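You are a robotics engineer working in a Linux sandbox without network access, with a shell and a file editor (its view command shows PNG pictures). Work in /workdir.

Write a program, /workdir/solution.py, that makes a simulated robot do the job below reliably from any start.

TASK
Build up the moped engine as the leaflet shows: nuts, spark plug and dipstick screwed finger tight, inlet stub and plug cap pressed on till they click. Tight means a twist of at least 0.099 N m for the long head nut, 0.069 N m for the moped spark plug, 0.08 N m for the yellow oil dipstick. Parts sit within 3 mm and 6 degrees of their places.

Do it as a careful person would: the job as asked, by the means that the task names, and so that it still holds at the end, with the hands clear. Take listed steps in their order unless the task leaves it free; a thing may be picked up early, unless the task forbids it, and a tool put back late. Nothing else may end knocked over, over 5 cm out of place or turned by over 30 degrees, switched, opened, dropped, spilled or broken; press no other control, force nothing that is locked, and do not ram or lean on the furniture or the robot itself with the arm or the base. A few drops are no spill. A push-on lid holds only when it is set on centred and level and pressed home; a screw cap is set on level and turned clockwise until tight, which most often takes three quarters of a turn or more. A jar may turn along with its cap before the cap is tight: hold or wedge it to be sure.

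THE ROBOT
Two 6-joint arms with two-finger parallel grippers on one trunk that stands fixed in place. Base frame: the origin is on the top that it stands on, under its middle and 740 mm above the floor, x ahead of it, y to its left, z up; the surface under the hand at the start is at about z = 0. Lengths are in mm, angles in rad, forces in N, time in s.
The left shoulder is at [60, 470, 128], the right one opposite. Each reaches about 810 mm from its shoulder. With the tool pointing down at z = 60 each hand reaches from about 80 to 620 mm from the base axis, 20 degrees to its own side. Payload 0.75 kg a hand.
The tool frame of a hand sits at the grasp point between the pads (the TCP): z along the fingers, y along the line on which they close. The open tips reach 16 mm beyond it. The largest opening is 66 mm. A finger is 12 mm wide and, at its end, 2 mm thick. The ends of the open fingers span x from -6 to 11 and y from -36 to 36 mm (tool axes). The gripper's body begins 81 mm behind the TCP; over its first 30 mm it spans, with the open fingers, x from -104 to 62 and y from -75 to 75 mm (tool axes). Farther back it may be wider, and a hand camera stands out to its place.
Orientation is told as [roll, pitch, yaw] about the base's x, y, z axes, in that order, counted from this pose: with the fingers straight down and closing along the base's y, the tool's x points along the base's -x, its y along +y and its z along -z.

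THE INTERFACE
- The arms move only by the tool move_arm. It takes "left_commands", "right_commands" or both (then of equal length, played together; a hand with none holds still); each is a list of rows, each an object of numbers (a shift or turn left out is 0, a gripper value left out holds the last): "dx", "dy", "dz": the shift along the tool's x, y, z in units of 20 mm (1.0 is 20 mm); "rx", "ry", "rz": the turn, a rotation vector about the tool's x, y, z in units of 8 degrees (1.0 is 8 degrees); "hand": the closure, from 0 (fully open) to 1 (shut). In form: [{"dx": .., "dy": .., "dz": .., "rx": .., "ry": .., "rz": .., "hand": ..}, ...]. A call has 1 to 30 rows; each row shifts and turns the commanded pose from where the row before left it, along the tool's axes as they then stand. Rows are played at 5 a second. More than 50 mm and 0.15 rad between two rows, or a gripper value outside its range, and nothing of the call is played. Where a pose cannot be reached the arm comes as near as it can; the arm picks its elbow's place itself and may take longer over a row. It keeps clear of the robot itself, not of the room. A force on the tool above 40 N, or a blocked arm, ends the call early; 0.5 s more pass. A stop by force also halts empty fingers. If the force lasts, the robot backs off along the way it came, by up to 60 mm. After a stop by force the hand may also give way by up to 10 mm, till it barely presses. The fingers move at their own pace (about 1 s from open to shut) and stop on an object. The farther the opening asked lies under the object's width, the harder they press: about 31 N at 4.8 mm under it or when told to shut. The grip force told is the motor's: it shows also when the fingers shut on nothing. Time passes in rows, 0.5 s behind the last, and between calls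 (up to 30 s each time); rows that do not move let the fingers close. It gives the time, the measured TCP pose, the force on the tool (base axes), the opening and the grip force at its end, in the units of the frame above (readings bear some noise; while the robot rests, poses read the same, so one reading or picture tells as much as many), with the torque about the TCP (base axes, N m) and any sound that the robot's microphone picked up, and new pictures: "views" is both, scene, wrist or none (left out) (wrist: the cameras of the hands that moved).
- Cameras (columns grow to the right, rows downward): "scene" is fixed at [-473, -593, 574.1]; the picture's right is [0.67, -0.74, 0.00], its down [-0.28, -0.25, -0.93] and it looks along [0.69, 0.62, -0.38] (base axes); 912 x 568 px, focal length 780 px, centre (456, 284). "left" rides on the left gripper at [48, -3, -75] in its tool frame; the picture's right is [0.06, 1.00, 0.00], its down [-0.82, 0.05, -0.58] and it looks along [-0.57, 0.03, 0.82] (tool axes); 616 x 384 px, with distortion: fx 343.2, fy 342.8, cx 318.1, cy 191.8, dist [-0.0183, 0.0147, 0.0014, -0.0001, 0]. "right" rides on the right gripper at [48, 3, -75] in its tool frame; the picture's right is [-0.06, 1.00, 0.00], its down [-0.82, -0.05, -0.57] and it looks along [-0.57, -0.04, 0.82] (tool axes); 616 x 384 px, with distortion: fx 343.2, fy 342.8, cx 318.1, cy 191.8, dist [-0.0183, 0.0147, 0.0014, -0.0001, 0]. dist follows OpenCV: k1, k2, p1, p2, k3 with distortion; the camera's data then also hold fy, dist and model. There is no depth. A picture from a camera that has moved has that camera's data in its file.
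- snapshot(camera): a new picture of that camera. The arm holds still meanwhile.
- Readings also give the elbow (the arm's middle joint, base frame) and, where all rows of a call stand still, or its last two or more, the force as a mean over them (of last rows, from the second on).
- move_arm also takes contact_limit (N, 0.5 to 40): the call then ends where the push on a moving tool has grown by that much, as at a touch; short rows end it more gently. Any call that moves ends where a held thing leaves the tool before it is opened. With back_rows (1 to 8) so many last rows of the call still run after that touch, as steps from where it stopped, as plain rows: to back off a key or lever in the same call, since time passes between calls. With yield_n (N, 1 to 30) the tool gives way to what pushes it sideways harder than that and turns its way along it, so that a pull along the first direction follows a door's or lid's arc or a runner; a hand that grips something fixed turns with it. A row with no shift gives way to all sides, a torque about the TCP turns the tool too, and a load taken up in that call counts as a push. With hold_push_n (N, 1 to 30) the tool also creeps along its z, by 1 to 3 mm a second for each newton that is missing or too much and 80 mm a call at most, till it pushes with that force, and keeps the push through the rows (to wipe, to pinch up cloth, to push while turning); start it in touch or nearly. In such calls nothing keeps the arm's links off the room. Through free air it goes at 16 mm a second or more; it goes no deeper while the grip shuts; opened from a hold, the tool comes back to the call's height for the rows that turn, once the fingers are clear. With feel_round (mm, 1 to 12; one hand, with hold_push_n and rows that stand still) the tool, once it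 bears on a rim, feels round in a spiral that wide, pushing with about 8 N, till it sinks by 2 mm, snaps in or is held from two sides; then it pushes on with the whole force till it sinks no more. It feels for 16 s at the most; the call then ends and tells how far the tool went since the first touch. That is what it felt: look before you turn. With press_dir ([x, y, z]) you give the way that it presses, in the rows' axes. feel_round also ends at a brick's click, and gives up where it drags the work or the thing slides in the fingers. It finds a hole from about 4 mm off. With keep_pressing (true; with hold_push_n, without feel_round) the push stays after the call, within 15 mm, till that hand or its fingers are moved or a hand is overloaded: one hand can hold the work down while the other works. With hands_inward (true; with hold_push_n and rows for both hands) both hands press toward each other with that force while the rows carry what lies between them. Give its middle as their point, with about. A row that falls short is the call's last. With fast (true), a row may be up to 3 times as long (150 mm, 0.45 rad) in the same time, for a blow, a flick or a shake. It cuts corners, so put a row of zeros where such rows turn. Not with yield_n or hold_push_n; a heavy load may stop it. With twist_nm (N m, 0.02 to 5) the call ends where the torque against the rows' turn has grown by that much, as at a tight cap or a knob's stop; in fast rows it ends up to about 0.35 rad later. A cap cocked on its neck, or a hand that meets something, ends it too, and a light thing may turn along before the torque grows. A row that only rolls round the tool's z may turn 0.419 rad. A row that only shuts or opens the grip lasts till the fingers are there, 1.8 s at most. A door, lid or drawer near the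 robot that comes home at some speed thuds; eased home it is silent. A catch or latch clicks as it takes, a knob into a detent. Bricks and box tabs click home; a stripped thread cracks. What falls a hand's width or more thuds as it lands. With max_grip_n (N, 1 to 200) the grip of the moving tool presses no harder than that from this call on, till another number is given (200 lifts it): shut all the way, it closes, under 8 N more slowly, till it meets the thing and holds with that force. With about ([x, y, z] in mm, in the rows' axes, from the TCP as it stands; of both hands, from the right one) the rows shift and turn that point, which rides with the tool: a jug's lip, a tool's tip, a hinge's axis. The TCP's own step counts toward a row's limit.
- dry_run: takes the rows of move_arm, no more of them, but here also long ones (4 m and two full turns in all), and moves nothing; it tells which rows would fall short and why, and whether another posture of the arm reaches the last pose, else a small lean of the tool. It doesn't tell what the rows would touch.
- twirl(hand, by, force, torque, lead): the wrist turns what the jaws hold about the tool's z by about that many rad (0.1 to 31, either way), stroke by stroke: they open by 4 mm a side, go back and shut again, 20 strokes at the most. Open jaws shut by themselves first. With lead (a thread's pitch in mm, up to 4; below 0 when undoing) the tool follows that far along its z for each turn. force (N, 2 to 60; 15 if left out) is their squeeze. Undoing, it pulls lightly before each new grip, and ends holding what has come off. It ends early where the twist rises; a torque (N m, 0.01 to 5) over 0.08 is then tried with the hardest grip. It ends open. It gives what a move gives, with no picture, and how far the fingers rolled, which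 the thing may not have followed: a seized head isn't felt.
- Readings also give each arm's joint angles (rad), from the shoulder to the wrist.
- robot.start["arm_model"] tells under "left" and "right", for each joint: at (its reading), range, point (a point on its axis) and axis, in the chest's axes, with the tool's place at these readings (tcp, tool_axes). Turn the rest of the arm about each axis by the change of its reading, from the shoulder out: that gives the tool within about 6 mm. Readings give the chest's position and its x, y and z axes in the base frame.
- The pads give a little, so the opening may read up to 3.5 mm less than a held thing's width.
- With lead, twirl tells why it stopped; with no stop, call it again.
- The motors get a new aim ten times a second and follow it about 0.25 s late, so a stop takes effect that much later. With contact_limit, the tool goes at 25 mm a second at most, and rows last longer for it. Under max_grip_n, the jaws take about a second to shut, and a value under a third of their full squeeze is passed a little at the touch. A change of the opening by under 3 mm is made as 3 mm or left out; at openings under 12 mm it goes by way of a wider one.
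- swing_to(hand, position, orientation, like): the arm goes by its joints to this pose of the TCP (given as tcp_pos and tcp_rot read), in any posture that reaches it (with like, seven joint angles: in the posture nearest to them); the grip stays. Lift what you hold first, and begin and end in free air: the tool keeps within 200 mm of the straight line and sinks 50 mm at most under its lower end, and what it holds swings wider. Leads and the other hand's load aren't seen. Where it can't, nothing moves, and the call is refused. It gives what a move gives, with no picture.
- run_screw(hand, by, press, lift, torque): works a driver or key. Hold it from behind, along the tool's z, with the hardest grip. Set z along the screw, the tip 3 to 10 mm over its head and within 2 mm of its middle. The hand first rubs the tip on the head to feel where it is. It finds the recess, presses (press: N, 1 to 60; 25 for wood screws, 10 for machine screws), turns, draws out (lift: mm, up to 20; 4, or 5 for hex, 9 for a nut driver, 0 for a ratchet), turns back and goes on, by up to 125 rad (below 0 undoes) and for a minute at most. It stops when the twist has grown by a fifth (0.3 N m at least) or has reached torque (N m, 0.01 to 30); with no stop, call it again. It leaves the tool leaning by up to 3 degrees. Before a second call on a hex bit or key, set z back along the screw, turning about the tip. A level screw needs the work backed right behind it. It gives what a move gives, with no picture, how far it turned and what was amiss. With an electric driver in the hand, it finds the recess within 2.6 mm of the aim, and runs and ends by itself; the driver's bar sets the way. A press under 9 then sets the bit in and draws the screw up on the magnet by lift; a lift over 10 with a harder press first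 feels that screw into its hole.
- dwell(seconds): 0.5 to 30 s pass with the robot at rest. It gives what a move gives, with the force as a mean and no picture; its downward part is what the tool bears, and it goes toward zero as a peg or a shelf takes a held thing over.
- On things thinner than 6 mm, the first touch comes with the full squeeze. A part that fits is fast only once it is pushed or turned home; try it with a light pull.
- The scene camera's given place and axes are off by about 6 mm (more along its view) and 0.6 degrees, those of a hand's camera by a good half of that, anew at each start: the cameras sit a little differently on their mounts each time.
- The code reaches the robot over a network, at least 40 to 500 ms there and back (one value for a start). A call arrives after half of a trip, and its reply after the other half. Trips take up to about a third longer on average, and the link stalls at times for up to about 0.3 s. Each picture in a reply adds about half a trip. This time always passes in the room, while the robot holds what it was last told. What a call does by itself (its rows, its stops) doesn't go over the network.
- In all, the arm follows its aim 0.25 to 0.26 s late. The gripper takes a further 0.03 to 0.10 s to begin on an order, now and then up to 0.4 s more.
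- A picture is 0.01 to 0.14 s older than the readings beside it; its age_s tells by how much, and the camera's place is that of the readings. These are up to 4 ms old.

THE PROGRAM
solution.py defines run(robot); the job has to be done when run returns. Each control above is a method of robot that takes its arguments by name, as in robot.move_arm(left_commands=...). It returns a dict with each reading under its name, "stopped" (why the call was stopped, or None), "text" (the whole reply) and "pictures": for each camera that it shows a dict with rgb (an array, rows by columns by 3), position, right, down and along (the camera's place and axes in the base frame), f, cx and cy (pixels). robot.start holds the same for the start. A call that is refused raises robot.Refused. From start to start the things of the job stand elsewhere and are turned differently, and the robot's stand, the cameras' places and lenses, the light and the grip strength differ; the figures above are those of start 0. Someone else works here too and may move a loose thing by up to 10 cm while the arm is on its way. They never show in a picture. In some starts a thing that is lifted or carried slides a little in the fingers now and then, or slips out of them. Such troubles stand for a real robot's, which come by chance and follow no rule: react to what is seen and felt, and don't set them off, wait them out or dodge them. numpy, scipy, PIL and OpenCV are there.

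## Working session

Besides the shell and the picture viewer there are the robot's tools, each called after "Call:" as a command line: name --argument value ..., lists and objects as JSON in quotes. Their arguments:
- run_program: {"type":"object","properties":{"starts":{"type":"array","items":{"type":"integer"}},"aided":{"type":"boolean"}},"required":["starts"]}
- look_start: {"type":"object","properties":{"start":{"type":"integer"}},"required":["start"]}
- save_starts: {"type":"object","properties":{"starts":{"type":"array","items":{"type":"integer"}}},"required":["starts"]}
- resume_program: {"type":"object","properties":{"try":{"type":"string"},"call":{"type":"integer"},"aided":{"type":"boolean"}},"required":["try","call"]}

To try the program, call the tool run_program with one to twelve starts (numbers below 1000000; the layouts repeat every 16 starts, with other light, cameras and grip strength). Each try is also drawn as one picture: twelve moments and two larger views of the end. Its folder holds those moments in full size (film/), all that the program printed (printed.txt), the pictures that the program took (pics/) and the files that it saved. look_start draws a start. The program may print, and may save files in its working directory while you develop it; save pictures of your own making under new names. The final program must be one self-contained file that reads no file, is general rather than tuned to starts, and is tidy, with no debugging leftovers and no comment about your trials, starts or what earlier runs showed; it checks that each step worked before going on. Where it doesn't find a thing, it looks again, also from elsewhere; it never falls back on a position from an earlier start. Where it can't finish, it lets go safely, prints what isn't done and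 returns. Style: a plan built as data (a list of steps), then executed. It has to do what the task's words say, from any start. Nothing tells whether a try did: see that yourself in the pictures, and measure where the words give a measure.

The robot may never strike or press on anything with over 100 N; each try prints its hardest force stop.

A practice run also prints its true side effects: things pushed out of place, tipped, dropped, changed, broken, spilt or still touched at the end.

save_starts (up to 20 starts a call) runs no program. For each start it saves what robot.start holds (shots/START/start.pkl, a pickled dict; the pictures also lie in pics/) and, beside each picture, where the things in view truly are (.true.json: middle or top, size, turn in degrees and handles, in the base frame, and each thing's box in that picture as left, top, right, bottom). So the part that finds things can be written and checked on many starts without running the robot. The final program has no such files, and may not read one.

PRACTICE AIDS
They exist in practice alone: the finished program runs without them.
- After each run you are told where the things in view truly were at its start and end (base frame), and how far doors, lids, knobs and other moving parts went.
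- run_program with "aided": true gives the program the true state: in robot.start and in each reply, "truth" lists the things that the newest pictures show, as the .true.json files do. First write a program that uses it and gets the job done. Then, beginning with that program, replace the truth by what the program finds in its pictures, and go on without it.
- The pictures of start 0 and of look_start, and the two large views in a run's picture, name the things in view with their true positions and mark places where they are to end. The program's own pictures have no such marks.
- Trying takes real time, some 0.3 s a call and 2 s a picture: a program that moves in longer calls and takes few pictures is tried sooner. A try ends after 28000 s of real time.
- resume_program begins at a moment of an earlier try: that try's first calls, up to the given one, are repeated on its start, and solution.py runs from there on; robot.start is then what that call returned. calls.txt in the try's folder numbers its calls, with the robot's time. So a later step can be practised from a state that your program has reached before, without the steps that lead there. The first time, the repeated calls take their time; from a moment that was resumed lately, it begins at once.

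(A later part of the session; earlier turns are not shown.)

```bash
cd /workdir && cat src/55_find.py src/20_view.py
```

```text
# ----------------------------------------------------------- finding things

# Colours as the logs of red over green and of blue over green.
TINTS = [("table", -0.15, -0.06), ("grey", 0, 0), ("grey", 0.07, -0.1), ("wood", 0.18, -0.28), ("wood", 0.28, -0.48),
         ("copper", 0.36, -0.37), ("red", 0.6, 0), ("red", 1.1, 0), ("green", -0.22, -0.42), ("yellow", 0.22, -0.75),
         ("yellow", 0.2, -1.3), ("blue", -0.2, 0.25)]
CELL = 2.0
WORK_AREA = (-20, 580), (-640, 620)


class Thing:
    """A thing at pose T.

    A part has a seat from when an arm, its fitter, lowers it there. It is guided once it has got onto its guide,
    fast once it is pressed home or tight, and mounted once it is also seen to sit on its seat. misses holds the
    arm and the tool's pose of each try to pick it up that failed.
    """

    def __init__(self, kind, T):
        self.kind, self.T, self.picked, self.misses = kind, T, T, []
        self.seat = self.fitter = None
        self.guided = self.fast = self.mounted = self.lost = False

    @property
    def middle(self):
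        return apply(self.T, self.kind.shape.middle)


def screens_of(things):
    return [(thing.kind.shape, thing.T) for thing in things]


def balance_colours(arm, views):
    """Finds the gains that free an arm's camera of its colour cast, from the bare table before the robot."""
    table = np.mgrid[40:200:4, -330:330:4, 0:1].reshape(3, -1).T
    colours = np.concatenate([sample(v.rgb, v.project(table[v.shows(table)])).reshape(-1, 3) for v in views if v.arm is arm])
    tints = np.log((colours[:, ::2] + 1.0) / (colours[:, 1:2] + 1.0))
    red, blue = np.exp(np.array([-0.165, -0.065]) - np.median(tints, axis=0))
    arm.gains = np.float32([red, 1, blue])


@lru_cache(maxsize=48)
def tint_map(view):
    """For each pixel the index of the nearest of TINTS."""
    r, g, b = cv2.split(np.log(cv2.GaussianBlur(view.rgb.astype(np.float32), (0, 0), 0.8) * view.arm.gains + 8))
    return np.argmin([(r - g - u) ** 2 + (b - g - v) ** 2 for _, u, v in TINTS], axis=0).astype(np.uint8)


def colour_mask(view, colour):
    return np.float32([name == colour for name, _, _ in TINTS])[tint_map(view)]


def paint(view, corners, picture, value):
    """Fills the outline of a convex solid, as the view shows it, into the picture."""
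    if view.depth(corners).max() > 20:
        outline = cv2.convexHull(view.project(corners).clip(-2e4, 2e4).round().astype(np.int32))
        cv2.fillConvexPoly(picture, outline, float(value))


class Votes:
    """Level maps of the share of the views that see a colour, leaving out what known things hide."""

    def __init__(self, colour, views, things, area):
        self.views, self.pictures, self.maps = views, [], {}
        self.x, self.y = np.meshgrid(*(np.arange(*span, CELL, dtype=np.float32) for span in area))
        solids = [(999 if thing.kind.colour == colour else corners[:, 2].max(), corners)
                  for thing in things for corners in (apply(thing.T, solid) for solid in thing.kind.shape.solids)]
        solids.sort(key=lambda solid: solid[0])
        for view in views:
            tops = np.full(view.free.shape, -99, np.int16)
            for top, corners in solids:
                paint(view, corners, tops, top)
            tops[view.free == 0] = 999
            self.pictures.append((colour_mask(view, colour).astype(np.uint8), cv2.dilate(tops, np.ones((5, 5)))))

    def at(self, z):
        z = round(z / 4) * 4
        if z not in self.maps:
            total = np.zeros(self.x.shape + (2,), np.float32)
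            for view, (coloured, tops) in zip(self.views, self.pictures):
                free = np.uint8(tops < z + 10) * 255
                picture = cv2.merge([coloured * free, free])
                H = view.K @ view.T[:3, :3].T @ np.c_[X * CELL, Y * CELL, (self.x[0, 0], self.y[0, 0], z) - view.eye]
                seen = cv2.warpPerspective(picture, H, self.x.shape[::-1], flags=cv2.WARP_INVERSE_MAP | cv2.INTER_LINEAR)
                dx, dy, dz = self.x - np.float32(view.eye[0]), self.y - np.float32(view.eye[1]), float(z - view.eye[2])
                ahead = dx * float(view.T[0, 2]) + dy * float(view.T[1, 2]) + dz * float(view.T[2, 2]) > 20
                total += seen * (ahead * (330 ** 2 / (dx * dx + dy * dy + dz * dz + 200 ** 2)) ** 2 / 255)[..., None]
            self.maps[z] = total[..., 0] / (total[..., 1] + 0.1)
        return self.maps[z]


def attitudes(kind):
    """The ways that a kind of thing may lie, each with the middle of its coloured part at the origin."""
    patch = np.concatenate(kind.patches)
    middle = (patch.min(0) + patch.max(0)) / 2
    step = min(20 * DEG, 6 / norm(patch - middle, axis=1).max())
    for tilt, spin in kind.rests:
        period = 2 * np.pi if tilt % 180 else 2 * np.pi / kind.turns if kind.turns else step / 2
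        yaws = np.linspace(-period / 2, period / 2, int(period / step) + 1, endpoint=False)
        for yaw in yaws[np.abs(yaws) <= kind.swing]:
            yield turn(Z, yaw) @ turn(X, tilt * DEG) @ turn(Z, spin * DEG) @ pose(-middle)


def stencil(kind, A):
    """A filter that answers to the outline, from above, of a thing in this attitude."""
    outlines = [apply(A, solid)[:, :2] / CELL for solid in kind.patches]
    half = int(np.abs(np.concatenate(outlines)).max()) + 5
    inside = np.zeros((2 * half + 1,) * 2, np.uint8)
    for outline in outlines:
        cv2.fillConvexPoly(inside, cv2.convexHull(((outline + half) * 16).astype(np.int32)), 1, shift=4)
    disc = cv2.getStructuringElement(cv2.MORPH_ELLIPSE, (9, 9))
    inner, outer = inside - cv2.erode(inside, disc), cv2.dilate(inside, disc) - inside
    return np.float32(inner / inner.sum() - outer / outer.sum())


def best_views(point, views, screens, count=6):
    """The views that show the place best."""
    probes = point + 6 * np.array([X, -X, Y, -Y, Z])
    worth = [view.shows(probes, screens).mean() / norm(view.eye - point) for view in views]
    return [views[i] for i in np.argsort(worth)[::-1][:count] if worth[i] > 1 / 1500]


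def slide(shape, T, views, span, screens=()):
    """The level shift of T, by up to span, at which the shape's edges fall on the most contrast."""
    steps = np.linspace(-span, span, 2 * int(span / 1.6) + 1)
    shifts = np.stack(np.meshgrid(steps, steps, 0.0), -1).reshape(-1, 3)
    score, total = np.zeros(len(shifts)), 1.0
    for view in views:
        edges = Edges(shape, T, view, screens)
        some = slice(None, None, len(edges.uv) // 70 + 1)
        contrast = view.contrast(view.project(edges.points[some] + shifts[:, None]), edges.across[some])
        score += contrast / (contrast + 2.5) @ edges.pixels[some] * some.step
        total += edges.pixels.sum()
    return score.max() / total, pose(shifts[score.argmax()]) @ T


def colour_share(kind, T, views, screens):
    """How much more of the kind's colour the views show on the thing than round about it."""
    sums = np.zeros((2, 2))
    for view in views:
        edges = Edges(kind.shape, T, view, screens)
        own, mask = np.zeros(view.free.shape, np.float32), colour_mask(view, kind.colour)
        for solid in kind.patches:
            paint(view, apply(T, solid), own, 1)
        for side in (2.5, -2.5):
            uv = edges.uv + side * edges.across
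            inside, coloured = sample(own, uv), sample(mask, uv)
            sums += [[inside @ coloured, inside.sum()], [(1 - inside) @ coloured, (1 - inside).sum()]]
    return np.dot((1, -0.5), sums[:, 0] / (sums[:, 1] + 1))


def best_fit(kind, fits, views, screens):
    """The pose and the merit of the best of these fits; a coloured thing has to show its colour."""
    def rated(T, quality, pixels):
        merit = quality * (1 if kind.colour == "grey" else 0.25 + 0.75 * colour_share(kind, T, views, screens))
        return (merit - 0.15) * np.sqrt(pixels), T, merit

    return max((rated(*result) for result in fits), key=lambda rating: rating[0])[1:]


class Sighting:
    """A thing fitted to views from T on. merit tells how well it fits, and weight how much it explains."""

    def __init__(self, kind, T, views, screens, reach=3.0):
        lean = 0.25 if kind.small else 0.02
        spread = (5, 5, 20 * lean + 1, lean, lean, 0.2)
        self.T, quality, pixels = fit(kind.shape, T, views, spread, reach, screens)
        self.merit = quality * (0.25 + 0.75 * colour_share(kind, self.T, views, screens))
        self.weight = (self.merit - 0.2) * pixels
        self.middle = apply(self.T, kind.shape.middle)


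def weightiest(kind, poses, views, screens, reach=3.0):
    """The best of the fits that start from these poses, and from the turns that look nearly like it."""
    best = max((Sighting(kind, T, views, screens, reach) for T in poses), key=lambda s: s.weight)
    turned = [best.T @ turn(Z, 2 * np.pi * k / kind.nearly) for k in range(1, kind.nearly // max(kind.turns, 1))]
    return max([best] + [Sighting(kind, T, views, screens, reach) for T in turned], key=lambda s: s.weight)


def find(kind, views, things, area=WORK_AREA, places=5, floors=()):
    """Sightings of a kind of thing besides the known things, the best first."""
    votes, screens, guesses, found = Votes(kind.colour, views, things, area), screens_of(things), [], []
    for A in attitudes(kind):
        lowest, kernel = apply(A, kind.shape.corners)[:, 2].min(), stencil(kind, A)
        for floor in {*kind.floors, *floors}:
            answer = cv2.filter2D(votes.at(floor - lowest), -1, kernel)
            peaks = np.flatnonzero((answer == cv2.dilate(answer, np.ones((9, 9)))) & (answer > 0.12))
            guesses += [(answer.flat[i], shift(votes.x.flat[i], votes.y.flat[i], floor - lowest), A)
                        for i in peaks[np.argsort(-answer.flat[peaks])[:2 * places]]]
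    guesses.sort(key=lambda guess: -guess[0])
    guesses = [guess for guess in guesses if guess[0] > 0.4 * guesses[0][0]]
    size = kind.shape.radius
    while guesses and len(found) < places:
        best, place = guesses[0][0], guesses[0][1][:3, 3]
        here = [norm(P[:2, 3] - place[:2]) < min(size, 30) for _, P, _ in guesses]
        poses = [P @ A for (answer, P, A), near in zip(guesses, here) if near and answer > 0.65 * best][:80]
        guesses = [guess for guess, near in zip(guesses, here) if not near]
        seen_by = best_views(place + Z * (0 if kind.small else kind.height / 2), views, screens)
        unlike = []
        for _, T in sorted((slide(kind.shape, T, seen_by[:3], min(4 + size / 8, 13), screens) for T in poses), key=lambda s: -s[0]):
            if all(norm(gap(T, U) / np.repeat((7, 0.5), 3)) > 1 for U in unlike):
                unlike.append(T)
        found.append(weightiest(kind, unlike[:5], seen_by, screens))
    found.sort(key=lambda s: -s.merit)
    return [s for i, s in enumerate(found) if all(norm(s.middle - other.middle) > 0.8 * size for other in found[:i])]


def find_leaflet(engine, views):
    screens, T = screens_of([engine]), engine.T @ shift(141, -51)
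    views = [view for view in views if view.shows(apply(T, LEAFLET.shape.points), screens).mean() > 0.15]
    return fit(LEAFLET.shape, slide(LEAFLET.shape, T, views, 36, screens)[1], views, (5, 5, 2, 0.01, 0.01, 0.03), 4, screens)[0]


def levelling(things):
    """The change of frame that puts these things, which stand on the table, at z = 0."""
    feet = np.array([thing.T[:3, 3] for thing in things])
    terms = np.r_[np.c_[np.ones(len(feet)), feet[:, :2]], [[0, 200, 0], [0, 0, 50]]]
    height, along_x, along_y = np.linalg.lstsq(terms, np.r_[feet[:, 2], 0, 0], rcond=None)[0]
    return inv(pose(Z * height, exp((along_y, -along_x, 0))))


# ---------------------------------------------------------------- pictures

@lru_cache(maxsize=64)
def fingers(width):
    """Both fingers' blades and knuckles in the tool frame."""
    blade = [(-2, 0, 16.3), (8.8, 0, 16.3), (-2, 1.5, 16.3), (8.8, 1.5, 16.3),
             (-19, 3.5, -40), (21, 3.5, -40), (-19, 23, -40), (21, 23, -40)]
    knuckle = [(x, y, z) for z, xs, ys in ((-39, (-19, 21), (3.5, 23)), (-48, (-25, 28), (4, 25.5)), (-58, (-27, 30), (4, 27)),
                                           (-76, (-19, 20), (5, 28))) for x in xs for y in ys]
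    return [(np.array(part) + (0, width / 2, 0)) * (1, s, 1) for s in (1, -1) for part in (blade, knuckle)]


@lru_cache(maxsize=64)
def finger_shape(width):
    return Shape([], bulk=fingers(width))


@lru_cache(maxsize=8)
def slopes(view):
    """The picture's Lab gradient: three channels along the rows, three down the columns."""
    lab = cv2.cvtColor(view.rgb.astype(np.float32) / 255, cv2.COLOR_RGB2Lab)
    smooth = cv2.GaussianBlur(lab, (0, 0), 0.6) * np.float32([1, 1.5, 1.5])
    return [cv2.Scharr(smooth, cv2.CV_32F, *d, scale=1 / 32) for d in ((1, 0), (0, 1))]


def sample(image, uv):
    flat = np.asarray(uv, np.float32).reshape(-1, 1, 2)
    pieces = [cv2.remap(image, flat[i:i + 30000], None, cv2.INTER_LINEAR) for i in range(0, len(flat), 30000)]
    return np.concatenate(pieces or [np.zeros(0)]).reshape(uv.shape[:-1] + image.shape[2:])


class View:
    """A picture of a hand's camera, freed of distortion, with the arm's state when it was taken."""

    def __init__(self, arm, picture):
        self.arm, self.q, self.width = arm, arm.q.copy(), round(arm.width * 2) / 2
        self.K = np.array([[picture["f"], 0, picture["cx"]], [0, picture["fy"], picture["cy"]], [0, 0, 1]])
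        self.f = picture["f"]
        self.rgb = cv2.undistort(picture["rgb"], self.K, np.asarray(picture["dist"], float))
        self.size = np.array(self.rgb.shape[1::-1])
        self.place()

    def place(self):
        """Works out where the camera was, and which pixels the fingers leave free."""
        self.tool = self.arm.tool_for(self.q)
        self.T = self.tool @ self.arm.mount
        self.eye = self.T[:3, 3]
        self.load = [(self.arm.load.kind.shape, self.tool @ self.arm.held, 1.5)] if self.arm.load else []
        free = np.zeros(self.rgb.shape[:2], np.uint8)
        free[3:-3, 3:-3] = 1
        for part in fingers(self.width):
            outline = cv2.convexHull(self.project(apply(self.tool, part)).round().astype(np.int32))
            cv2.fillConvexPoly(free, outline, 0)
        self.free = cv2.erode(free, np.ones((7, 7), np.uint8))

    def in_hand(self):
        """This view in the tool's frame, for looking at the load."""
        view = copy(self)
        view.tool, view.T, view.eye, view.load = np.eye(4), self.arm.mount, self.arm.mount[:3, 3], []
        return view

    def project(self, points):
        p = (np.asarray(points, float) - self.eye) @ self.T[:3, :3] @ self.K.T
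        return p[..., :2] / np.maximum(p[..., 2:], 5.0)

    def depth(self, points):
        return (np.asarray(points, float) - self.eye) @ self.T[:3, 2]

    def rays(self, uv):
        uv = np.asarray(uv, float)
        return unit(np.concatenate([uv, np.ones_like(uv[..., :1])], -1) @ inv(self.K).T @ self.T[:3, :3].T)

    def on_level(self, uv, z):
        d = self.rays(uv)
        return self.eye + d * (z - self.eye[2]) / np.minimum(d[..., 2:], -1e-3)

    def shows(self, points, screens=()):
        """Which points are in the picture and hidden neither by the fingers or their load nor by screens.

        A screen is a shape with its pose, and maybe a margin round it.
        """
        uv = self.project(points)
        shown = (uv > 4).all(1) & (uv < self.size - 5).all(1) & (self.depth(points) > 20)
        if not shown.any():
            return shown
        middle = points[shown].mean(0)
        size, sight = norm(points[shown] - middle, axis=1).max(), unit(middle - self.eye)
        for shape, T, margin in [(finger_shape(self.width), self.tool, 0.8), *self.load, *((*s, -0.25)[:3] for s in screens)]:
            offset = apply(T, shape.middle) - self.eye
            if offset @ offset - (offset @ sight) ** 2 < (size + shape.radius) ** 2:
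                back = inv(T)
                shown[shown] = ~shape.hides(apply(back, points[shown]), apply(back, self.eye), margin)
        return shown

    def contrast(self, uv, across):
        """How sharply the colour changes at these pixels in these directions."""
        gx, gy = slopes(self)
        return norm(sample(gx, uv) * across[..., :1] + sample(gy, uv) * across[..., 1:], axis=-1)


# ------------------------------------------------------- fitting to pictures

class Edges:
    """The edge points of a shape at pose T that one view should show."""

    def __init__(self, shape, T, view, screens=()):
        i = shape.outline(apply(inv(T), view.eye))
        i = i[view.shows(apply(T, shape.points[i]), screens)]
        self.view, self.local, self.along, self.length = view, shape.points[i], shape.along[i], shape.length[i]
        self.move(T)

    def move(self, T):
        view = self.view
        self.points = apply(T, self.local)
        self.uv = view.project(self.points)
        run = (view.project(self.points + 0.1 * self.along @ T[:3, :3].T) - self.uv) * 10
        self.pixels = np.minimum(norm(run, axis=1) * self.length, 4.0)
        self.across = unit(run)[:, ::-1] * (1, -1)

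    def profile(self, offsets):
        """Contrast at these distances across each point."""
        uv = self.uv[:, None] + self.across[:, None] * offsets[:, None]
        return self.view.contrast(uv, self.across[:, None])

    def search(self, reach):
        """How far across each point the likeliest true edge lies, and how much to trust that."""
        offsets = np.linspace(-1, 1, 21) * (2 * reach + 1)
        g = self.profile(offsets)
        peak = (g[:, 1:-1] >= g[:, :-2]) & (g[:, 1:-1] > g[:, 2:])
        merit = peak * g[:, 1:-1] ** 2 / (g[:, 1:-1] ** 2 + 2.5) * np.exp(-0.5 * (offsets[1:-1] / (reach + 0.5)) ** 2)
        k, rows = merit.argmax(1) + 1, np.arange(len(g))
        before, top, after = g[rows, k - 1], g[rows, k], g[rows, k + 1]
        fine = np.clip(0.5 * (after - before) / np.maximum(2 * top - before - after, 1e-6), -0.5, 0.5)
        return offsets[k] + fine * (offsets[1] - offsets[0]), merit.any(1) * top ** 2 / (top ** 2 + 2.5)

    def jacobian(self, T):
        """Pixels across each point for each unit of nudge to T."""
        view, z = self.view, self.view.depth(self.points)[:, None]
        tilt = ((self.uv - view.K[:2, 2]) * self.across).sum(1, keepdims=True)
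        g = np.c_[self.across * np.diag(view.K)[:2], -tilt] / z @ view.T[:3, :3].T
        return np.c_[g, np.cross(self.points - T[:3, 3], g)]


def fit(shape, T, views, spread, reach=4.0, screens=(), axes=np.eye(3), pivot=None):
    """The pose near T at which the shape's edges lie on those of the views.

    spread tells how far the pose may differ from T, along and about axes through the shape's point pivot.
    Also gives the share of the edges that was found, and their length in pixels.
    """
    pivot = pose(shape.middle if pivot is None else pivot)
    start, turn_both = T @ pivot, np.kron(np.eye(2), axes)
    prior = turn_both @ np.diag(np.asarray(spread, float) ** -2) @ turn_both.T
    while True:
        seen = [e for e in (Edges(shape, T, view, screens) for view in views) if len(e.uv)]
        for _ in range(3):
            H, b = prior.copy(), -prior @ gap(start, T @ pivot)
            for e in seen:
                d, trust = e.search(reach)
                J = e.jacobian(T @ pivot)
                w = e.pixels * trust / (1 + (d / reach) ** 2) ** 2 / (8 * reach ** 2)
                H += J.T @ (J * w[:, None])
                b += J.T @ (d * w)
            T = nudge(T @ pivot, np.linalg.solve(H, b)) @ inv(pivot)
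            for e in seen:
                e.move(T)
        if reach <= 0.8:
            break
        reach = max(0.8, reach / 1.7)
    found = total = 0.0
    for e in seen:
        d, trust = e.search(1.0)
        found += (e.pixels * trust * np.exp(-0.5 * (d / 0.9) ** 2)).sum()
        total += e.pixels.sum()
    return T, found / (total + 30), total
```

```bash
cd /workdir && cat src/30_arm.py; cat exp/gasket.py exp/full.py
```

```text
# -------------------------------------------------------------------- arms

WIDEST = 66.0
TIP = 16.0
PAD = 3.3
TICK = 1.5e-3
WANDER, WANDER_LENGTH = np.repeat([1.0, 3.5e-3], 3), 20.0


class Trouble(Exception):
    """Something did not work out; the step at hand may be tried again."""


def read_pose(reply, hand):
    R = Rotation.from_euler("xyz", reply[hand + "_tcp_rot"]).as_matrix()
    return pose(reply[hand + "_tcp_pos"], R) @ DOWN


def camera_pose(picture):
    return frame(picture["position"], picture["along"], np.asarray(picture["right"]))


def joints_near(hand, T, q):
    """Joint angles for T that lie next to q."""
    q = q.copy()
    for _ in range(5):
        J, error = jacobian(hand, q), gap(forward(hand, q), T)
        J[3:] *= 200
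        error[3:] *= 200
        q += np.linalg.solve(J.T @ J + 4 * np.eye(6), J.T @ error)
    return q


class Lag:
    """A Kalman filter for how far the joints stay behind their aims.

    Its state is each joint's sag and friction, and a wander of the whole aim that changes as the aim travels.
    """

    def __init__(self, hand):
        self.hand = hand
        self.value = np.r_[0, -14, -9, 0, 0, 0, 5, 11, 9, 3.5, 3, 4, np.zeros(6)] * 1e-3
        self.doubt = np.diag(np.r_[[3e-3] * 6, [1.5e-3] * 6, WANDER] ** 2)

    @property
    def friction(self):
        return self.value[6:12]

    def terms(self, q, way):
        """The shoulder's sag grows with the arm's reach."""
        reach = UPPER_ARM[0] * np.cos(q[1]) + UPPER_ARM[2] * np.sin(q[1]) + FOREARM * np.sin(q[1] + q[2])
        return np.c_[np.diag([1, (reach - 110) / 240, 1, 1, 1, 1]), np.diag(way * np.ones(6)), -inv(jacobian(self.hand, q))]

    def lead(self, q, way=0):
        return self.terms(q, way) @ self.value

    def travel(self, distance):
        keep = np.r_[np.ones(12), np.full(6, np.exp(-distance / WANDER_LENGTH))]
        drift = np.array([0.3, 1, 1, 0.3, 0.3, 0.3] + [0.1] * 6) * 1e-4
        self.value *= keep
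        self.doubt *= np.outer(keep, keep)
        self.doubt += np.diag(np.r_[drift ** 2 * distance, WANDER ** 2 * (1 - keep[12:] ** 2)])

    def learn(self, q, ahead, moved):
        """Takes note that the joints have moved so far, to q, and that their aims lie so far ahead."""
        strain = (ahead - self.lead(q)) / self.friction
        slid = (np.abs(strain) > 1) | (np.abs(moved) > 0.7 * TICK) & (strain * np.sign(moved) > 0.2)
        slid &= np.abs(ahead - self.lead(q)) < 0.04
        H = self.terms(q, np.sign(strain))[slid]
        gain = self.doubt @ H.T @ inv(H @ self.doubt @ H.T + np.eye(len(H)) * TICK ** 2)
        self.value += gain @ (ahead[slid] - H @ self.value)
        self.value[6:12] = np.clip(self.friction, 1.5e-3, 16e-3)
        self.doubt -= gain @ H @ self.doubt


class Arm:
    """One arm. All poses given to it are true ones; it allows for its joints' offsets, sag and friction."""

    def __init__(self, robot, hand, team):
        self.robot, self.hand, self.team = robot, hand, team
        self.offsets, self.base, self.lag = np.zeros(6), np.eye(4), Lag(hand)
        self.opening, self.view, self.gains = WIDEST, None, np.ones(3, np.float32)
        self.load = self.grip = self.grasped = self.held = None
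        self.burden, self.match, self.span, self.heard = 0.0, 0.0, 0.0, ""
        self.read(robot.start)
        self.aim = read_pose(robot.start, hand)
        self.mount = self.told_mount = inv(self.aim) @ camera_pose(robot.start["pictures"][hand])
        self.home = tool_at((270, 400 * SIDE[hand], 290))

    @property
    def other(self):
        return next(arm for arm in self.team.values() if arm is not self)

    def tool_for(self, q):
        return self.base @ forward(self.hand, q + self.offsets)

    @property
    def tool(self):
        return self.tool_for(self.q)

    def joints(self, T, slack=0.0):
        """The joint readings that put the tool at T; None if it is out of reach, or the forearm would meet the stand."""
        q, (x, y, z) = inverse(self.hand, inv(self.base) @ T), apply(T, -Z * HAND)
        if q is None or y * SIDE[self.hand] < 90 and x < 106 - z / 3 - 100 * slack:
            return None
        q = q - self.offsets
        return q if (q > JOINT_LOW - slack).all() and (q < JOINT_HIGH + slack).all() else None

    def read(self, reply):
        q = np.array(reply[self.hand + "_joint angles"])[[0, 1, 3, 4, 5, 6]]
        q[[0, 3, 5]] *= -SIDE[self.hand]
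        self.q = joints_near(self.hand, read_pose(reply, self.hand), q)
        self.width = reply[self.hand + "_gripper_width"]
        self.wrench = np.r_[reply[self.hand + "_ft_force"], reply[self.hand + "_wrist_torque"]]
        if self.load:
            self.load.T = self.tool @ self.held

    def call(self, name, **arguments):
        try:
            reply = getattr(self.robot, name)(**arguments)
        except self.robot.Refused as refusal:
            raise Trouble(f"the robot refused: {refusal}") from None
        if name not in ("snapshot", "dry_run"):
            for arm in self.team.values():
                arm.read(reply)
        self.heard += f" {reply.get('heard', '')}".rstrip()
        picture = reply.get("pictures", {}).get(self.hand)
        if picture is not None:
            self.q = joints_near(self.hand, camera_pose(picture) @ inv(self.told_mount), self.q)
            self.view = View(self, picture)
        return reply

    def preview(self, T):
        """The view that the camera would have with the tool at T, but for its picture."""
        view = copy(self.view)
        view.q, view.width = self.joints(T), round(self.opening)
        view.place()
        return view

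    def look(self):
        self.call("snapshot", camera=self.hand)
        return self.view

    def commands(self, steps):
        """The robot's rows for steps, each a change of pose in the tool's axes."""
        rows = [(*step[:3, 3] / 20, *log(step[:3, :3]) / (8 * DEG), 1 - self.opening / WIDEST) for step in steps]
        return {self.hand + "_commands": [dict(zip(("dx", "dy", "dz", "rx", "ry", "rz", "hand"), map(float, row))) for row in rows]}

    def rows(self, steps, look=False, **options):
        """Plays steps, and raises Trouble if the arm or its load does not follow."""
        self.lag.travel(sum(norm(step[:3, 3]) + 100 * norm(log(step[:3, :3])) for step in steps))
        for i in range(0, len(steps), 30):
            views = "wrist" if look and i + 30 >= len(steps) else "none"
            reply = self.call("move_arm", **self.commands(steps[i:i + 30]), views=views, **options)
            why, part = reply["stopped"] or "short of its aim" * ("out of reach" in reply["text"]), self.load
            if why:
                self.anchor()
            if part and ("left the tool" in why or self.width < 1.5):
                self.release()
                part.lost = True
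                raise Trouble(f"the {part.kind.name} slipped out of the fingers")
            if part and self.width < self.span - 5:
                self.span = self.width
                raise Trouble(f"the {part.kind.name} has slid in the fingers")
            if why and not ("twist_nm" in options and "torque" in why):
                raise Trouble(f"the {self.hand} arm was {why}")
        return reply

    def play(self, aims, look=False, free=False, **options):
        """Runs through joint aims, one a row; free tells that the tool touches nothing."""
        steps, before = [], self.q
        for q in aims:
            start, way = self.aim, gap(self.aim, forward(self.hand, q))
            n = int(max(norm(way[:3]) / 48, norm(way[3:]) / 0.148)) + 1
            for t in np.arange(1, n + 1) / n:
                T = nudge(start, way * t)
                steps.append(inv(self.aim) @ T)
                self.aim = T
        reply = self.rows(steps, look, **options)
        if free:
            self.lag.learn(self.q, aims[-1] - self.q - self.give(self.q, Z * self.burden), self.q - before)
        return reply

    def give(self, q, force):
        """How far the joints' aims must lie beyond q for the tool to exert this force."""
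        return jacobian(self.hand, q)[:3].T @ force / 1000 / STIFFNESS

    def aim_for(self, q, way=0):
        return q + self.lag.lead(q, way) + self.give(q, Z * self.burden)

    def anchor(self, T=None):
        """Makes the commanded pose a known one again: T as the readings tell it, else where the arm is."""
        T = forward(self.hand, self.aim_for(self.q)) if T is None else T
        angles = Rotation.from_matrix(T[:3, :3] @ DOWN[:3, :3]).as_euler("xyz")
        try:
            self.call("swing_to", hand=self.hand, position=T[:3, 3].tolist(), orientation=angles.tolist())
        except Trouble:
            T = forward(self.hand, self.q)
        self.aim = T
        self.lag.travel(WANDER_LENGTH)

    def between(self, A, B, shares):
        """Poses on the way from A to B: the tool goes straight and turns as the joints would turn it."""
        qa, qb = (inverse(self.hand, inv(self.base) @ T) for T in (A, B))
        if qa is None or qb is None:
            raise Trouble("a pose is out of reach")
        return [pose(A[:3, 3] + (B[:3, 3] - A[:3, 3]) * t, (self.base @ forward(self.hand, qa + (qb - qa) * t))[:3, :3])
                for t in shares]

    def length(self, A, B):
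        """The length of that way in mm, with turns counted in."""
        qa, qb = (inverse(self.hand, inv(self.base) @ T) for T in (A, B))
        if qa is None or qb is None:
            return np.inf
        turned = max(norm(gap(A, B)[3:]), abs(qb[5] - qa[5]) - abs(qb[0] - qa[0]), *np.abs(qb - qa)[1:5])
        return max(norm(B[:3, 3] - A[:3, 3]), 300 * turned)

    def can_pass(self, stops):
        """Asks the robot whether it would follow the way through these stops."""
        shares = np.linspace(0, 1, 30 // len(stops) + 1)[1:]
        way = [self.joints(T, 0.5) for A, B in zip([self.tool] + stops, stops) for T in self.between(A, B, shares)]
        aims = [self.aim] + [forward(self.hand, self.aim_for(q)) for q in way if q is not None]
        return "short" not in self.call("dry_run", **self.commands(inv(A) @ B for A, B in zip(aims, aims[1:])))["text"]

    def go(self, *stops, look=False, pace=1.0, push=None, free=True):
        """Goes through the stops in straight lines, easing in and out of each.

        push is a force that the tool is to exert at the end; free tells that it touches nothing.
        """
        aims, start, q, lag = [], self.tool, self.q, self.lag
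        for stop in stops:
            length = min(self.length(start, stop), 3000)
            t = np.linspace(0, 1, int(max(length / 33, np.sqrt(length) / 2.2) / pace) + 2)[1:]
            goals = [inverse(self.hand, inv(self.base) @ T) for T in self.between(start, stop, t * t * (3 - 2 * t))]
            if any(goal is None for goal in goals):
                raise Trouble("the way is out of reach")
            goals = np.array(goals) - self.offsets
            steps = np.diff(np.r_[[q], goals], axis=0)
            moves = np.abs(steps).sum(0) > TICK
            lag.value[12:] *= np.exp(-length / WANDER_LENGTH)
            aims += [self.aim_for(goal, np.sign(step) * moves) for goal, step in zip(goals, steps)]
            start, q = stop, goals[-1]
        if push is not None:
            aims += [aims[-1] + self.give(q, push) * share for share in (0.33, 0.67, 1)]
        return self.play(aims + aims[-1:] * (4 if look else 1), look, free and push is None)

    def miss(self, T):
        """The gap to pose T of the tool's nose: the underside of its load, or else its fingertips."""
        nose = pose(self.held[:3, 3] if self.load else Z * TIP)
        return gap(self.tool @ nose, T @ nose)

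    def inch(self, T, look=False, free=True):
        """One small correction toward T. Turning a joint back costs accuracy, so others stand in where they can."""
        weights, q = np.array([1, 1, 0.25, 30, 30, 30]), self.q
        J = jacobian(self.hand, q + self.offsets)
        J[:3] += np.cross(J[3:].T, self.tool[:3, :3] @ (self.held[:3, 3] if self.load else Z * TIP)).T
        aim, error, options = joints_near(self.hand, self.aim, q), self.miss(T) * weights, []
        middle, levers = self.aim_for(q), norm(J[:3], axis=0) + 100
        for used in product((0, 1), repeat=6):
            A = J * weights[:, None] * used
            change = np.linalg.solve(A.T @ A + 100 * np.eye(6), A.T @ error)
            aims = np.where(used, middle + change + np.sign(change) * self.lag.friction, aim)
            options.append((norm(A @ change - error) ** 2 + 0.05 * norm((aims - aim) * levers), used, aims))
        return self.play([min(options)[2]] * 2, look, free)

    def settle(self, T, within=0.9, tries=3):
        """Corrects the tool's pose until its nose is that near to where it should be."""
        for _ in range(tries):
            if norm(self.miss(T) * (1, 1, 0.2, 20, 20, 20)) < within:
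                break
            self.inch(T)

    def roll(self, angle, advance=0.0, off=0.0, **options):
        """Turns the hand clockwise, as it looks, about a line so far off its axis, while it advances along that."""
        count = int(abs(angle) / 0.41) + 1
        step = shift(off, 0, advance / count) @ turn(Z, angle / count) @ shift(-off)
        self.aim = self.aim @ np.linalg.matrix_power(step, count)
        return self.rows([step] * count, **options)

    def set_fingers(self, opening, force=200, look=False):
        self.opening = float(np.clip(opening, 0, WIDEST))
        return self.rows([np.eye(4)] * 2, look, max_grip_n=force)

    def hold(self, part, grip, held):
        """Takes note that the fingers hold a part, with the pose held in the tool's frame."""
        self.load, self.grip, self.burden, self.match = part, grip, HOLDS[part.kind].weight, 0.0
        self.held, self.grasped, self.span = held, held, self.width
        part.T = self.tool @ held

    def release(self):
        self.load, self.burden = None, 0.0

def run(robot):
    b,resumed=begin(robot,Bench)
    N=int(os.getcwd().split('start')[-1])
    try:
        b.survey(); checkpoint(b,'survey')
        for kind in (BASE_GASKET,HEAD_GASKET):
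            HOLDS[kind].squeeze=F=[12,18,200][N%3]
            step=Step(kind,(0,0,100),entry=110,drop=23); part=choose_part(b,step); print('\n',kind.name,F,end=': ')
            for _ in range(2):
                arm=bring(b,step,part); print('w',arm.width,REC.last['left_gripper_force'],end=' ')
                for k in range(3):
                    seat=line_up(b,arm,step); held=arm.held
                    try: enter(b,arm,step,seat); r='ok'
                    except Trouble as e: r='NO'
                    print(r,round(angle_between(held[:3,2],arm.held[:3,2])/DEG),end=', ')
                    arm.go(shift(z=22)@arm.tool,free=False,look=True); part.seat=None; part.guided=False
                    check_hold(b,arm)
                    if askew(arm,3.5,3.5*DEG): break
                park(b,arm); print('|',end=' ')
    except Trouble as e: print('GAVE UP',e)
    except Exception: traceback.print_exc(file=sys.stdout); return
    for arm in b.arms.values(): succeeds(stand_down,b,arm)

def run(robot):
    b,resumed=begin(robot,Bench)
    try:
        if not resumed:
            b.survey(); checkpoint(b,'survey')
            for step in {step.kind: step for step in reversed(PLAN[1:]) if step.kind.small}.values(): make_room(b,step)
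            checkpoint(b,'room')
        done=sum(t.mounted for t in b.things)-1
        for step in PLAN[done:]: carry_out(b,step)
        print('ALL DONE')
    except Trouble as e: print('GAVE UP',e)
    except Exception: traceback.print_exc(file=sys.stdout); return
    for arm in b.arms.values(): succeeds(stand_down,b,arm)
```

```bash
cd /workdir && cat an46.py an31.py dv.py rec.py; ls runs | tr '\n' ' '
```

```text
from an31 import *
ims=[]
for run,ck,ns in (('036_start13',None,(43,45,47)),('035_start8',315,(317,319,321))):
    ck=ck or [int(l.split()[0]) for l in open(f'runs/{run}/ck/list.txt') if 'brought' in l][0]
    held=undump(f'runs/{run}/ck/{ck}.pkl').arms['left'].held
    b,V=views_of(run,ck,ns[-1]); a=b.arms['left']
    for n in ns:
        if n not in V: n=max(k for k in V if k<n)
        v=V[n].in_hand(); ax=frame(Z,Y,held[:3,2])[:3,[1,2,0]]
        R=[(fit(GASKET,held@turn(Z,s*DEG),[v],(1.5,.8,.4,.008,.012,.03),5.,axes=ax,pivot=Z*1.),s) for s in (0,3,-3,6,-6,9,-9)]
        print(run,n,[(s,round(r[1],2),round(yaw_of(inv(held)@r[0])/DEG,1)) for r,s in R])
        T=max(R,key=lambda r:r[0][1])[0][0]; print(gap(held,T)[:3],gap(held,T)[3:]/DEG)
        ims.append(overlay(v,[(GASKET,held,(),(255,0,255))],held[:3,3],50,size=420,text=str(n)))
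cv2.imwrite('/tmp/m.png',np.vstack([np.hstack(ims[:3]),np.hstack(ims[3:])])[:,:,::-1])
from dv import *
import json,glob,sys
from PIL import Image
def views_of(run,ck,last):
    run='runs/'+run; b=undump(f'{run}/ck/{ck}.pkl')
    f=open(run+'/log.pkl','rb'); V={}; files=[p for p in sorted(glob.glob(run+'/pics/*.json'),key=lambda p:int(os.path.basename(p).split('_')[0])) if '/000_' not in p]
    for a in b.arms.values(): a.load=None
    while True:
        try: n,name,kw,r=pickle.load(f)
        except EOFError: break
        if n>last: break
        if name!='snapshot':
            for a in b.arms.values(): a.read(r)
        for h,a in b.arms.items():
            if kw.get('camera')==h or kw.get('views')=='wrist' and h+'_commands' in kw:
                p=files.pop(0); assert h in p
                pic=json.load(open(p)); pic['rgb']=np.array(Image.open(p[:-4]+'png').convert('RGB'))
                a.q=joints_near(h,camera_pose(pic)@inv(a.told_mount),a.q); v=V[n]=View(a,pic); v.n=n; v.age=pic.get('age_s')
    return b,V
if __name__=='__main__':
    b,V=views_of('032_start1',64,100)
    T=b.engine.T@PLAN[1].seat
    ims=[]
    for n in (54,55,99,100):
        v=V[n]; print(n,v.age,v.tool[:3,3])
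        im=(255*(v.rgb/255.)**.7).astype(np.uint8)
        for sh,U in [(ENGINE.shape,b.engine.T),(REED.shape,b.engine.T@PLAN[0].seat)]+[(STUB.shape,T)]*(n>60):
            for p in Edges(sh,U,v).uv: cv2.circle(im,(int(p[0]*16),int(p[1]*16)),8,(255,0,255),-1,cv2.LINE_AA,4)
        ims.append(im[::-1,::-1])
    cv2.imwrite('/tmp/m.png',np.vstack([np.hstack(ims[:2]),np.hstack(ims[2:])])[:,:,::-1])
"""offline: lib + rec helpers in one namespace"""
exec(open('/workdir/lib.py').read()+open('/workdir/rec.py').read())


# ---- development only
import pickle, time, traceback, os, sys
np.set_printoptions(suppress=True,linewidth=200,precision=2)
class Rec:
    def __init__(s,robot,n=0):
        s.r=robot; s.start=robot.start; s.Refused=robot.Refused; s.last=robot.start; s.n=n; s.f=open('log.txt','w'); s.small=open('log.pkl','wb')
    def __getattr__(s,name):
        def f(**kw):
            s.n+=1
            r=getattr(s.r,name)(**kw); s.last=r
            if name!='dry_run': pickle.dump((s.n,name,kw,{k:v for k,v in r.items() if k!='pictures'}),s.small); s.small.flush()
            if name=='dry_run':
                if 'short' in r['text']: print('  # dry',s.n,r['text'][:200],file=s.f,flush=True)
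                return r
            if name=='snapshot': print(s.n,name,kw,file=s.f,flush=True); return r
            std=('clock','left_','right_','chest','left joints','right joints')
            extra=[l for l in r['text'].split('\n') if l.strip() and not l.startswith(std)]
            h='left' if 'left_commands' in kw or kw.get('hand')=='left' or kw.get('camera')=='left' else 'right'
            opts={k:v for k,v in kw.items() if not k.endswith('commands') and k not in('position','orientation')}
            print(s.n,r['clock'],name,h,len(kw.get(h+'_commands',())),opts,r[h+'_tcp_pos'],r[h+'_ft_force'],r[h+'_wrist_torque'],r[h+'_gripper_width'],r[h+'_gripper_force'],r['stopped'] or '',*extra,file=s.f,flush=True)
            return r
        return f
REC=None
def note(*a):
    if REC: print('  #',*a,file=REC.f,flush=True)
def shared():
    d={'K'+k.name:k for k in globals().values() if isinstance(k,Kind)}
    for k,h in HOLDS.items():
        for i,w in enumerate([h.top,*h.waists]): d[f'W{k.name}{i}']=w
    d.update({'S'+k.name:k.shape for k in list(d.values()) if isinstance(k,Kind)})
    d.update({f'P{i}':p for i,p in enumerate(PLAN)})
    d['robot']=REC
    return d
def dump(obj,path):
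    ids={id(v):k for k,v in shared().items() if v is not None}
    class P(pickle.Pickler):
        def persistent_id(s,o): return ids.get(id(o))
        def reducer_override(s,o):
            if isinstance(o,type) and o.__module__==Arm.__module__ and o.__name__ in globals(): return eval,("__import__('builtins')._G['%s']"%o.__name__,)
            return NotImplemented
    with open(path,'wb') as f: P(f).dump(obj)
def undump(path):
    import builtins; builtins._G=globals(); d=shared()
    class U(pickle.Unpickler):
        def persistent_load(s,k): return d.get(k)
    return U(open(path,'rb')).load()
def checkpoint(bench,tag):
    os.makedirs('ck',exist_ok=True); dump(bench,f'ck/{REC.n}.pkl'); note('checkpoint',REC.n,tag)
    with open('ck/list.txt','a') as f: print(REC.n,tag,file=f)
def overlay(view,items,centre,half,size=240,text=''):
    uv=view.project(centre); sc=size/2/max(half*view.f/max(view.depth(centre),20),25)
    M=np.array([[sc,0,size/2-sc*uv[0]],[0,sc,size/2-sc*uv[1]]]); im=(255*(cv2.warpAffine(view.rgb,M,(size,size),flags=cv2.INTER_CUBIC)/255.)**.7).astype(np.uint8)
    for shape,T,screens,col in items:
        for p in Edges(shape,T,view,screens).uv[::2]@M[:,:2].T+M[:,2]: cv2.circle(im,(int(p[0]*16),int(p[1]*16)),6,col,-1,cv2.LINE_AA,4)
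    im=im[::-1,::-1].copy(); cv2.putText(im,text,(2,12),0,.42,(0,255,0)); return im
_fit,_find,_busy,_count=fit,find,[0],[0]
def shot(shape,T,views,screens,text,extra=None):
    os.makedirs('dbg',exist_ok=True); _count[0]+=1
    pts=apply(T,shape.points); c=(pts.min(0)+pts.max(0))/2; half=np.ptp(shape.points,axis=0).max()*0.62+6
    ims=[overlay(v,[(shape,T,screens,(255,0,255))],c,half,text=f'{REC.n} {text}' if i==0 else '') for i,v in enumerate(views[-3:])]
    if ims: cv2.imwrite(f'dbg/{REC.n:04d}_{_count[0]:03d}.jpg',np.hstack(ims)[:,:,::-1])
    if extra and os.path.exists('/workdir/KEEP'): dump(extra,f'dbg/{REC.n:04d}_{_count[0]:03d}.pkl')
def fit(shape,T,views,spread,reach=4.0,screens=(),axes=np.eye(3),pivot=None):
    r=_fit(shape,T,views,spread,reach,screens,axes,pivot)
    who=sys._getframe(1).f_code.co_name
    if REC and not _busy[0] and who not in('find_leaflet','<genexpr>','<listcomp>','__init__'):
        p=pose(shape.middle if pivot is None else pivot); d=gap(T@p,r[0]@p)
        note('fit',who,'moved',d[:3].round(1),(d[3:]/DEG).round(1),f'q{r[1]:.2f} n{r[2]:.0f}'); shot(shape,r[0],views,screens,f'{who} {r[1]:.2f}',(shape,T,views,spread,reach,screens,axes,pivot))
    return r
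def find(*a,**k):
    _busy[0]+=1
    try: return _find(*a,**k)
    finally: _busy[0]-=1
if 'refit_held' in globals():
    _refit_held=refit_held
    def refit_held(arm,*a,**k):
        before=arm.held; _busy[0]+=1
        try: q=_refit_held(arm,*a,**k)
        finally: _busy[0]-=1
        p=pose(arm.grip.at); d=gap(before@p,arm.held@p); e=gap(inv(arm.grip.T)@p,arm.held@p); v=arm.view.in_hand()
        note('held moved',d[:3].round(1),(d[3:]/DEG).round(1),'off plan',e[:3].round(1),(e[3:]/DEG).round(1),f'q{q:.2f}'); shot(arm.load.kind.shape,arm.held,[v],(),f'held {q:.2f}',(arm.load.kind.shape,before,[v]))
        return q
    _witness=witness; _differs=differs; _seen=[]
    def differs(arm,held,*a):
        if sys._getframe(1).f_code.co_name=='witness': L=sys._getframe(1).f_locals; _seen.append((held,L['merit'],L['tool'],L['views'],L['screens'],arm.held))
        return _differs(arm,held,*a)
    def witness(b,arm):
        g0=arm.grasped; _busy[0]+=1; _seen.clear()
        try: _witness(b,arm)
        finally: _busy[0]-=1
        if not _seen: note('witness NOTHING'); return
        held,q,tool,got,scr,before=_seen[0]
        p=pose(arm.grip.at); e=gap(inv(arm.grip.T)@p,held@p); d=gap(before@p,held@p)
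        note('witness',[int(norm(v.eye-arm.load.middle)) for v in got],'sees',d[:3].round(1),(d[3:]/DEG).round(1),'off plan',e[:3].round(1),(e[3:]/DEG).round(1),f'q{q:.2f}','ADOPTED'*(arm.grasped is not g0))
        shot(arm.load.kind.shape,tool@held,got,scr,f'witness {q:.2f}',(arm.load.kind.shape,tool@before,got,scr))
def wrapfn(name,after):
    f=globals()[name]
    def g(*a,**k):
        try: r=f(*a,**k)
        except Trouble as e:
            note(name,'TROUBLE',e); raise
        after(r,*a,**k); return r
    globals()[name]=g
def _where(arm,seat): return apply(inv(seat),arm.load.T[:3,3]).round(1)
if 'sits' in globals():
    wrapfn('bring',lambda r,b,step,part: checkpoint(b,'brought '+step.kind.name))
    wrapfn('enter',lambda r,b,arm,step,seat: note('entered',_where(arm,seat)-Z*step.entry))
    def _sat(r,b,step,part):
        seat=part.seat if part.seat is not None else b.engine.T@step.seat
        note('sits',r,apply(inv(seat),part.T[:3,3]).round(1),part.lost)
    wrapfn('sits',_sat)
    _max_fit=[]
    def _done(r,b,step): print(f'{step.kind.name.split()[-1]}@{REC.n}',end=' '); checkpoint(b,'mounted '+step.kind.name)
    wrapfn('carry_out',_done)
    _sight=Bench.sight
    def sight(b,part,views,radius=None,floors=()):
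        before=part.middle; r=_sight(b,part,views,radius,floors)
        note('sight',part.kind.name,len(views),radius,r,before.round(),'->',part.middle.round(1),'axis',part.T[:3,2].round(2))
        if views: shot(part.kind.shape,part.T,best_views(part.middle,views,())[::-1] or views,screens_of(b.others(part)),f'sight {r}')
        return r
    Bench.sight=sight
    _inspect=Bench.inspect
    def inspect(b,arm,thing,*a,**k):
        b.last_views=v=_inspect(b,arm,thing,*a,**k); return v
    Bench.inspect=inspect
    wrapfn('sits',lambda r,b,step,part: shot(part.kind.shape,part.T,b.last_views,screens_of(b.others(part)),f'sits {r}'))
    _pick_for=pick_for
    def pick_for(b,part,final,shapes=()):
        t=time.time(); p=_pick_for(b,part,final,shapes)
        note('pick',part.kind.name,part.middle.round(),p and (round(p[0],1),p[1].hand,'z',p[2].waist.z,'d',p[2].depth,'open',p[3],'tilt',round(angle_between((p[4]@p[2].T)[:3,2],-Z)/DEG)),f'{time.time()-t:.1f}s'); return p
    _print=print
    def print(*a,**k):
        if REC and 'file' not in k and a and str(a[0]).startswith('Trouble'): note(*a); a=(f'[{REC.n}]',*a)
        _print(*a,**k)
def begin(robot,make):
    """the bench, fresh or from the checkpoint named in /workdir/RESUME"""
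    global REC
    if robot.start['clock']>0.5:
        path=open('/workdir/RESUME').read().strip(); REC=Rec(robot,int(os.path.basename(path)[:-4])); bench=undump(path)
        for t in bench.things:
            for k,v in (('lost',False),('seat',None),('picked',t.T),('fitter',None),('guided',False),('misses',[]),('fast',False)): t.__dict__.setdefault(k,v)
        for a in bench.arms.values():
            a.read(robot.start); a.__dict__.setdefault('heard',''); a.__dict__.setdefault('span',a.width)
        return bench,True
    REC=Rec(robot); return make(REC),False
002_start3 003_start0 004_start0 005_start0 006_start0 007_start0 008_start0 009_start0 009_start1 010_start1 011_start0 011_start1 011_start2 011_start3 011_start4 011_start5 011_start6 011_start7 012_start10 012_start11 012_start12 012_start13 012_start14 012_start15 012_start8 012_start9 013_start1 014_start1 015_start1 016_start1 017_start1 018_start1 019_start1 020_start1 020_start2 021_start1 022_start1 023_start1 024_start1 025_start1 026_start1 027_start1 028_start1 029_start0 029_start1 029_start2 029_start3 029_start4 029_start5 029_start6 029_start7 030_start4 031_start7 032_start0 032_start1 032_start2 032_start3 032_start4 032_start5 032_start6 032_start7 033_start0 033_start1 033_start2 033_start3 033_start4 033_start5 033_start6 033_start7 034_start7 035_start10 035_start11 035_start12 035_start13 035_start14 035_start15 035_start8 035_start9 036_start13 036_start14 036_start15 036_start6 036_start7 036_start8 
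```

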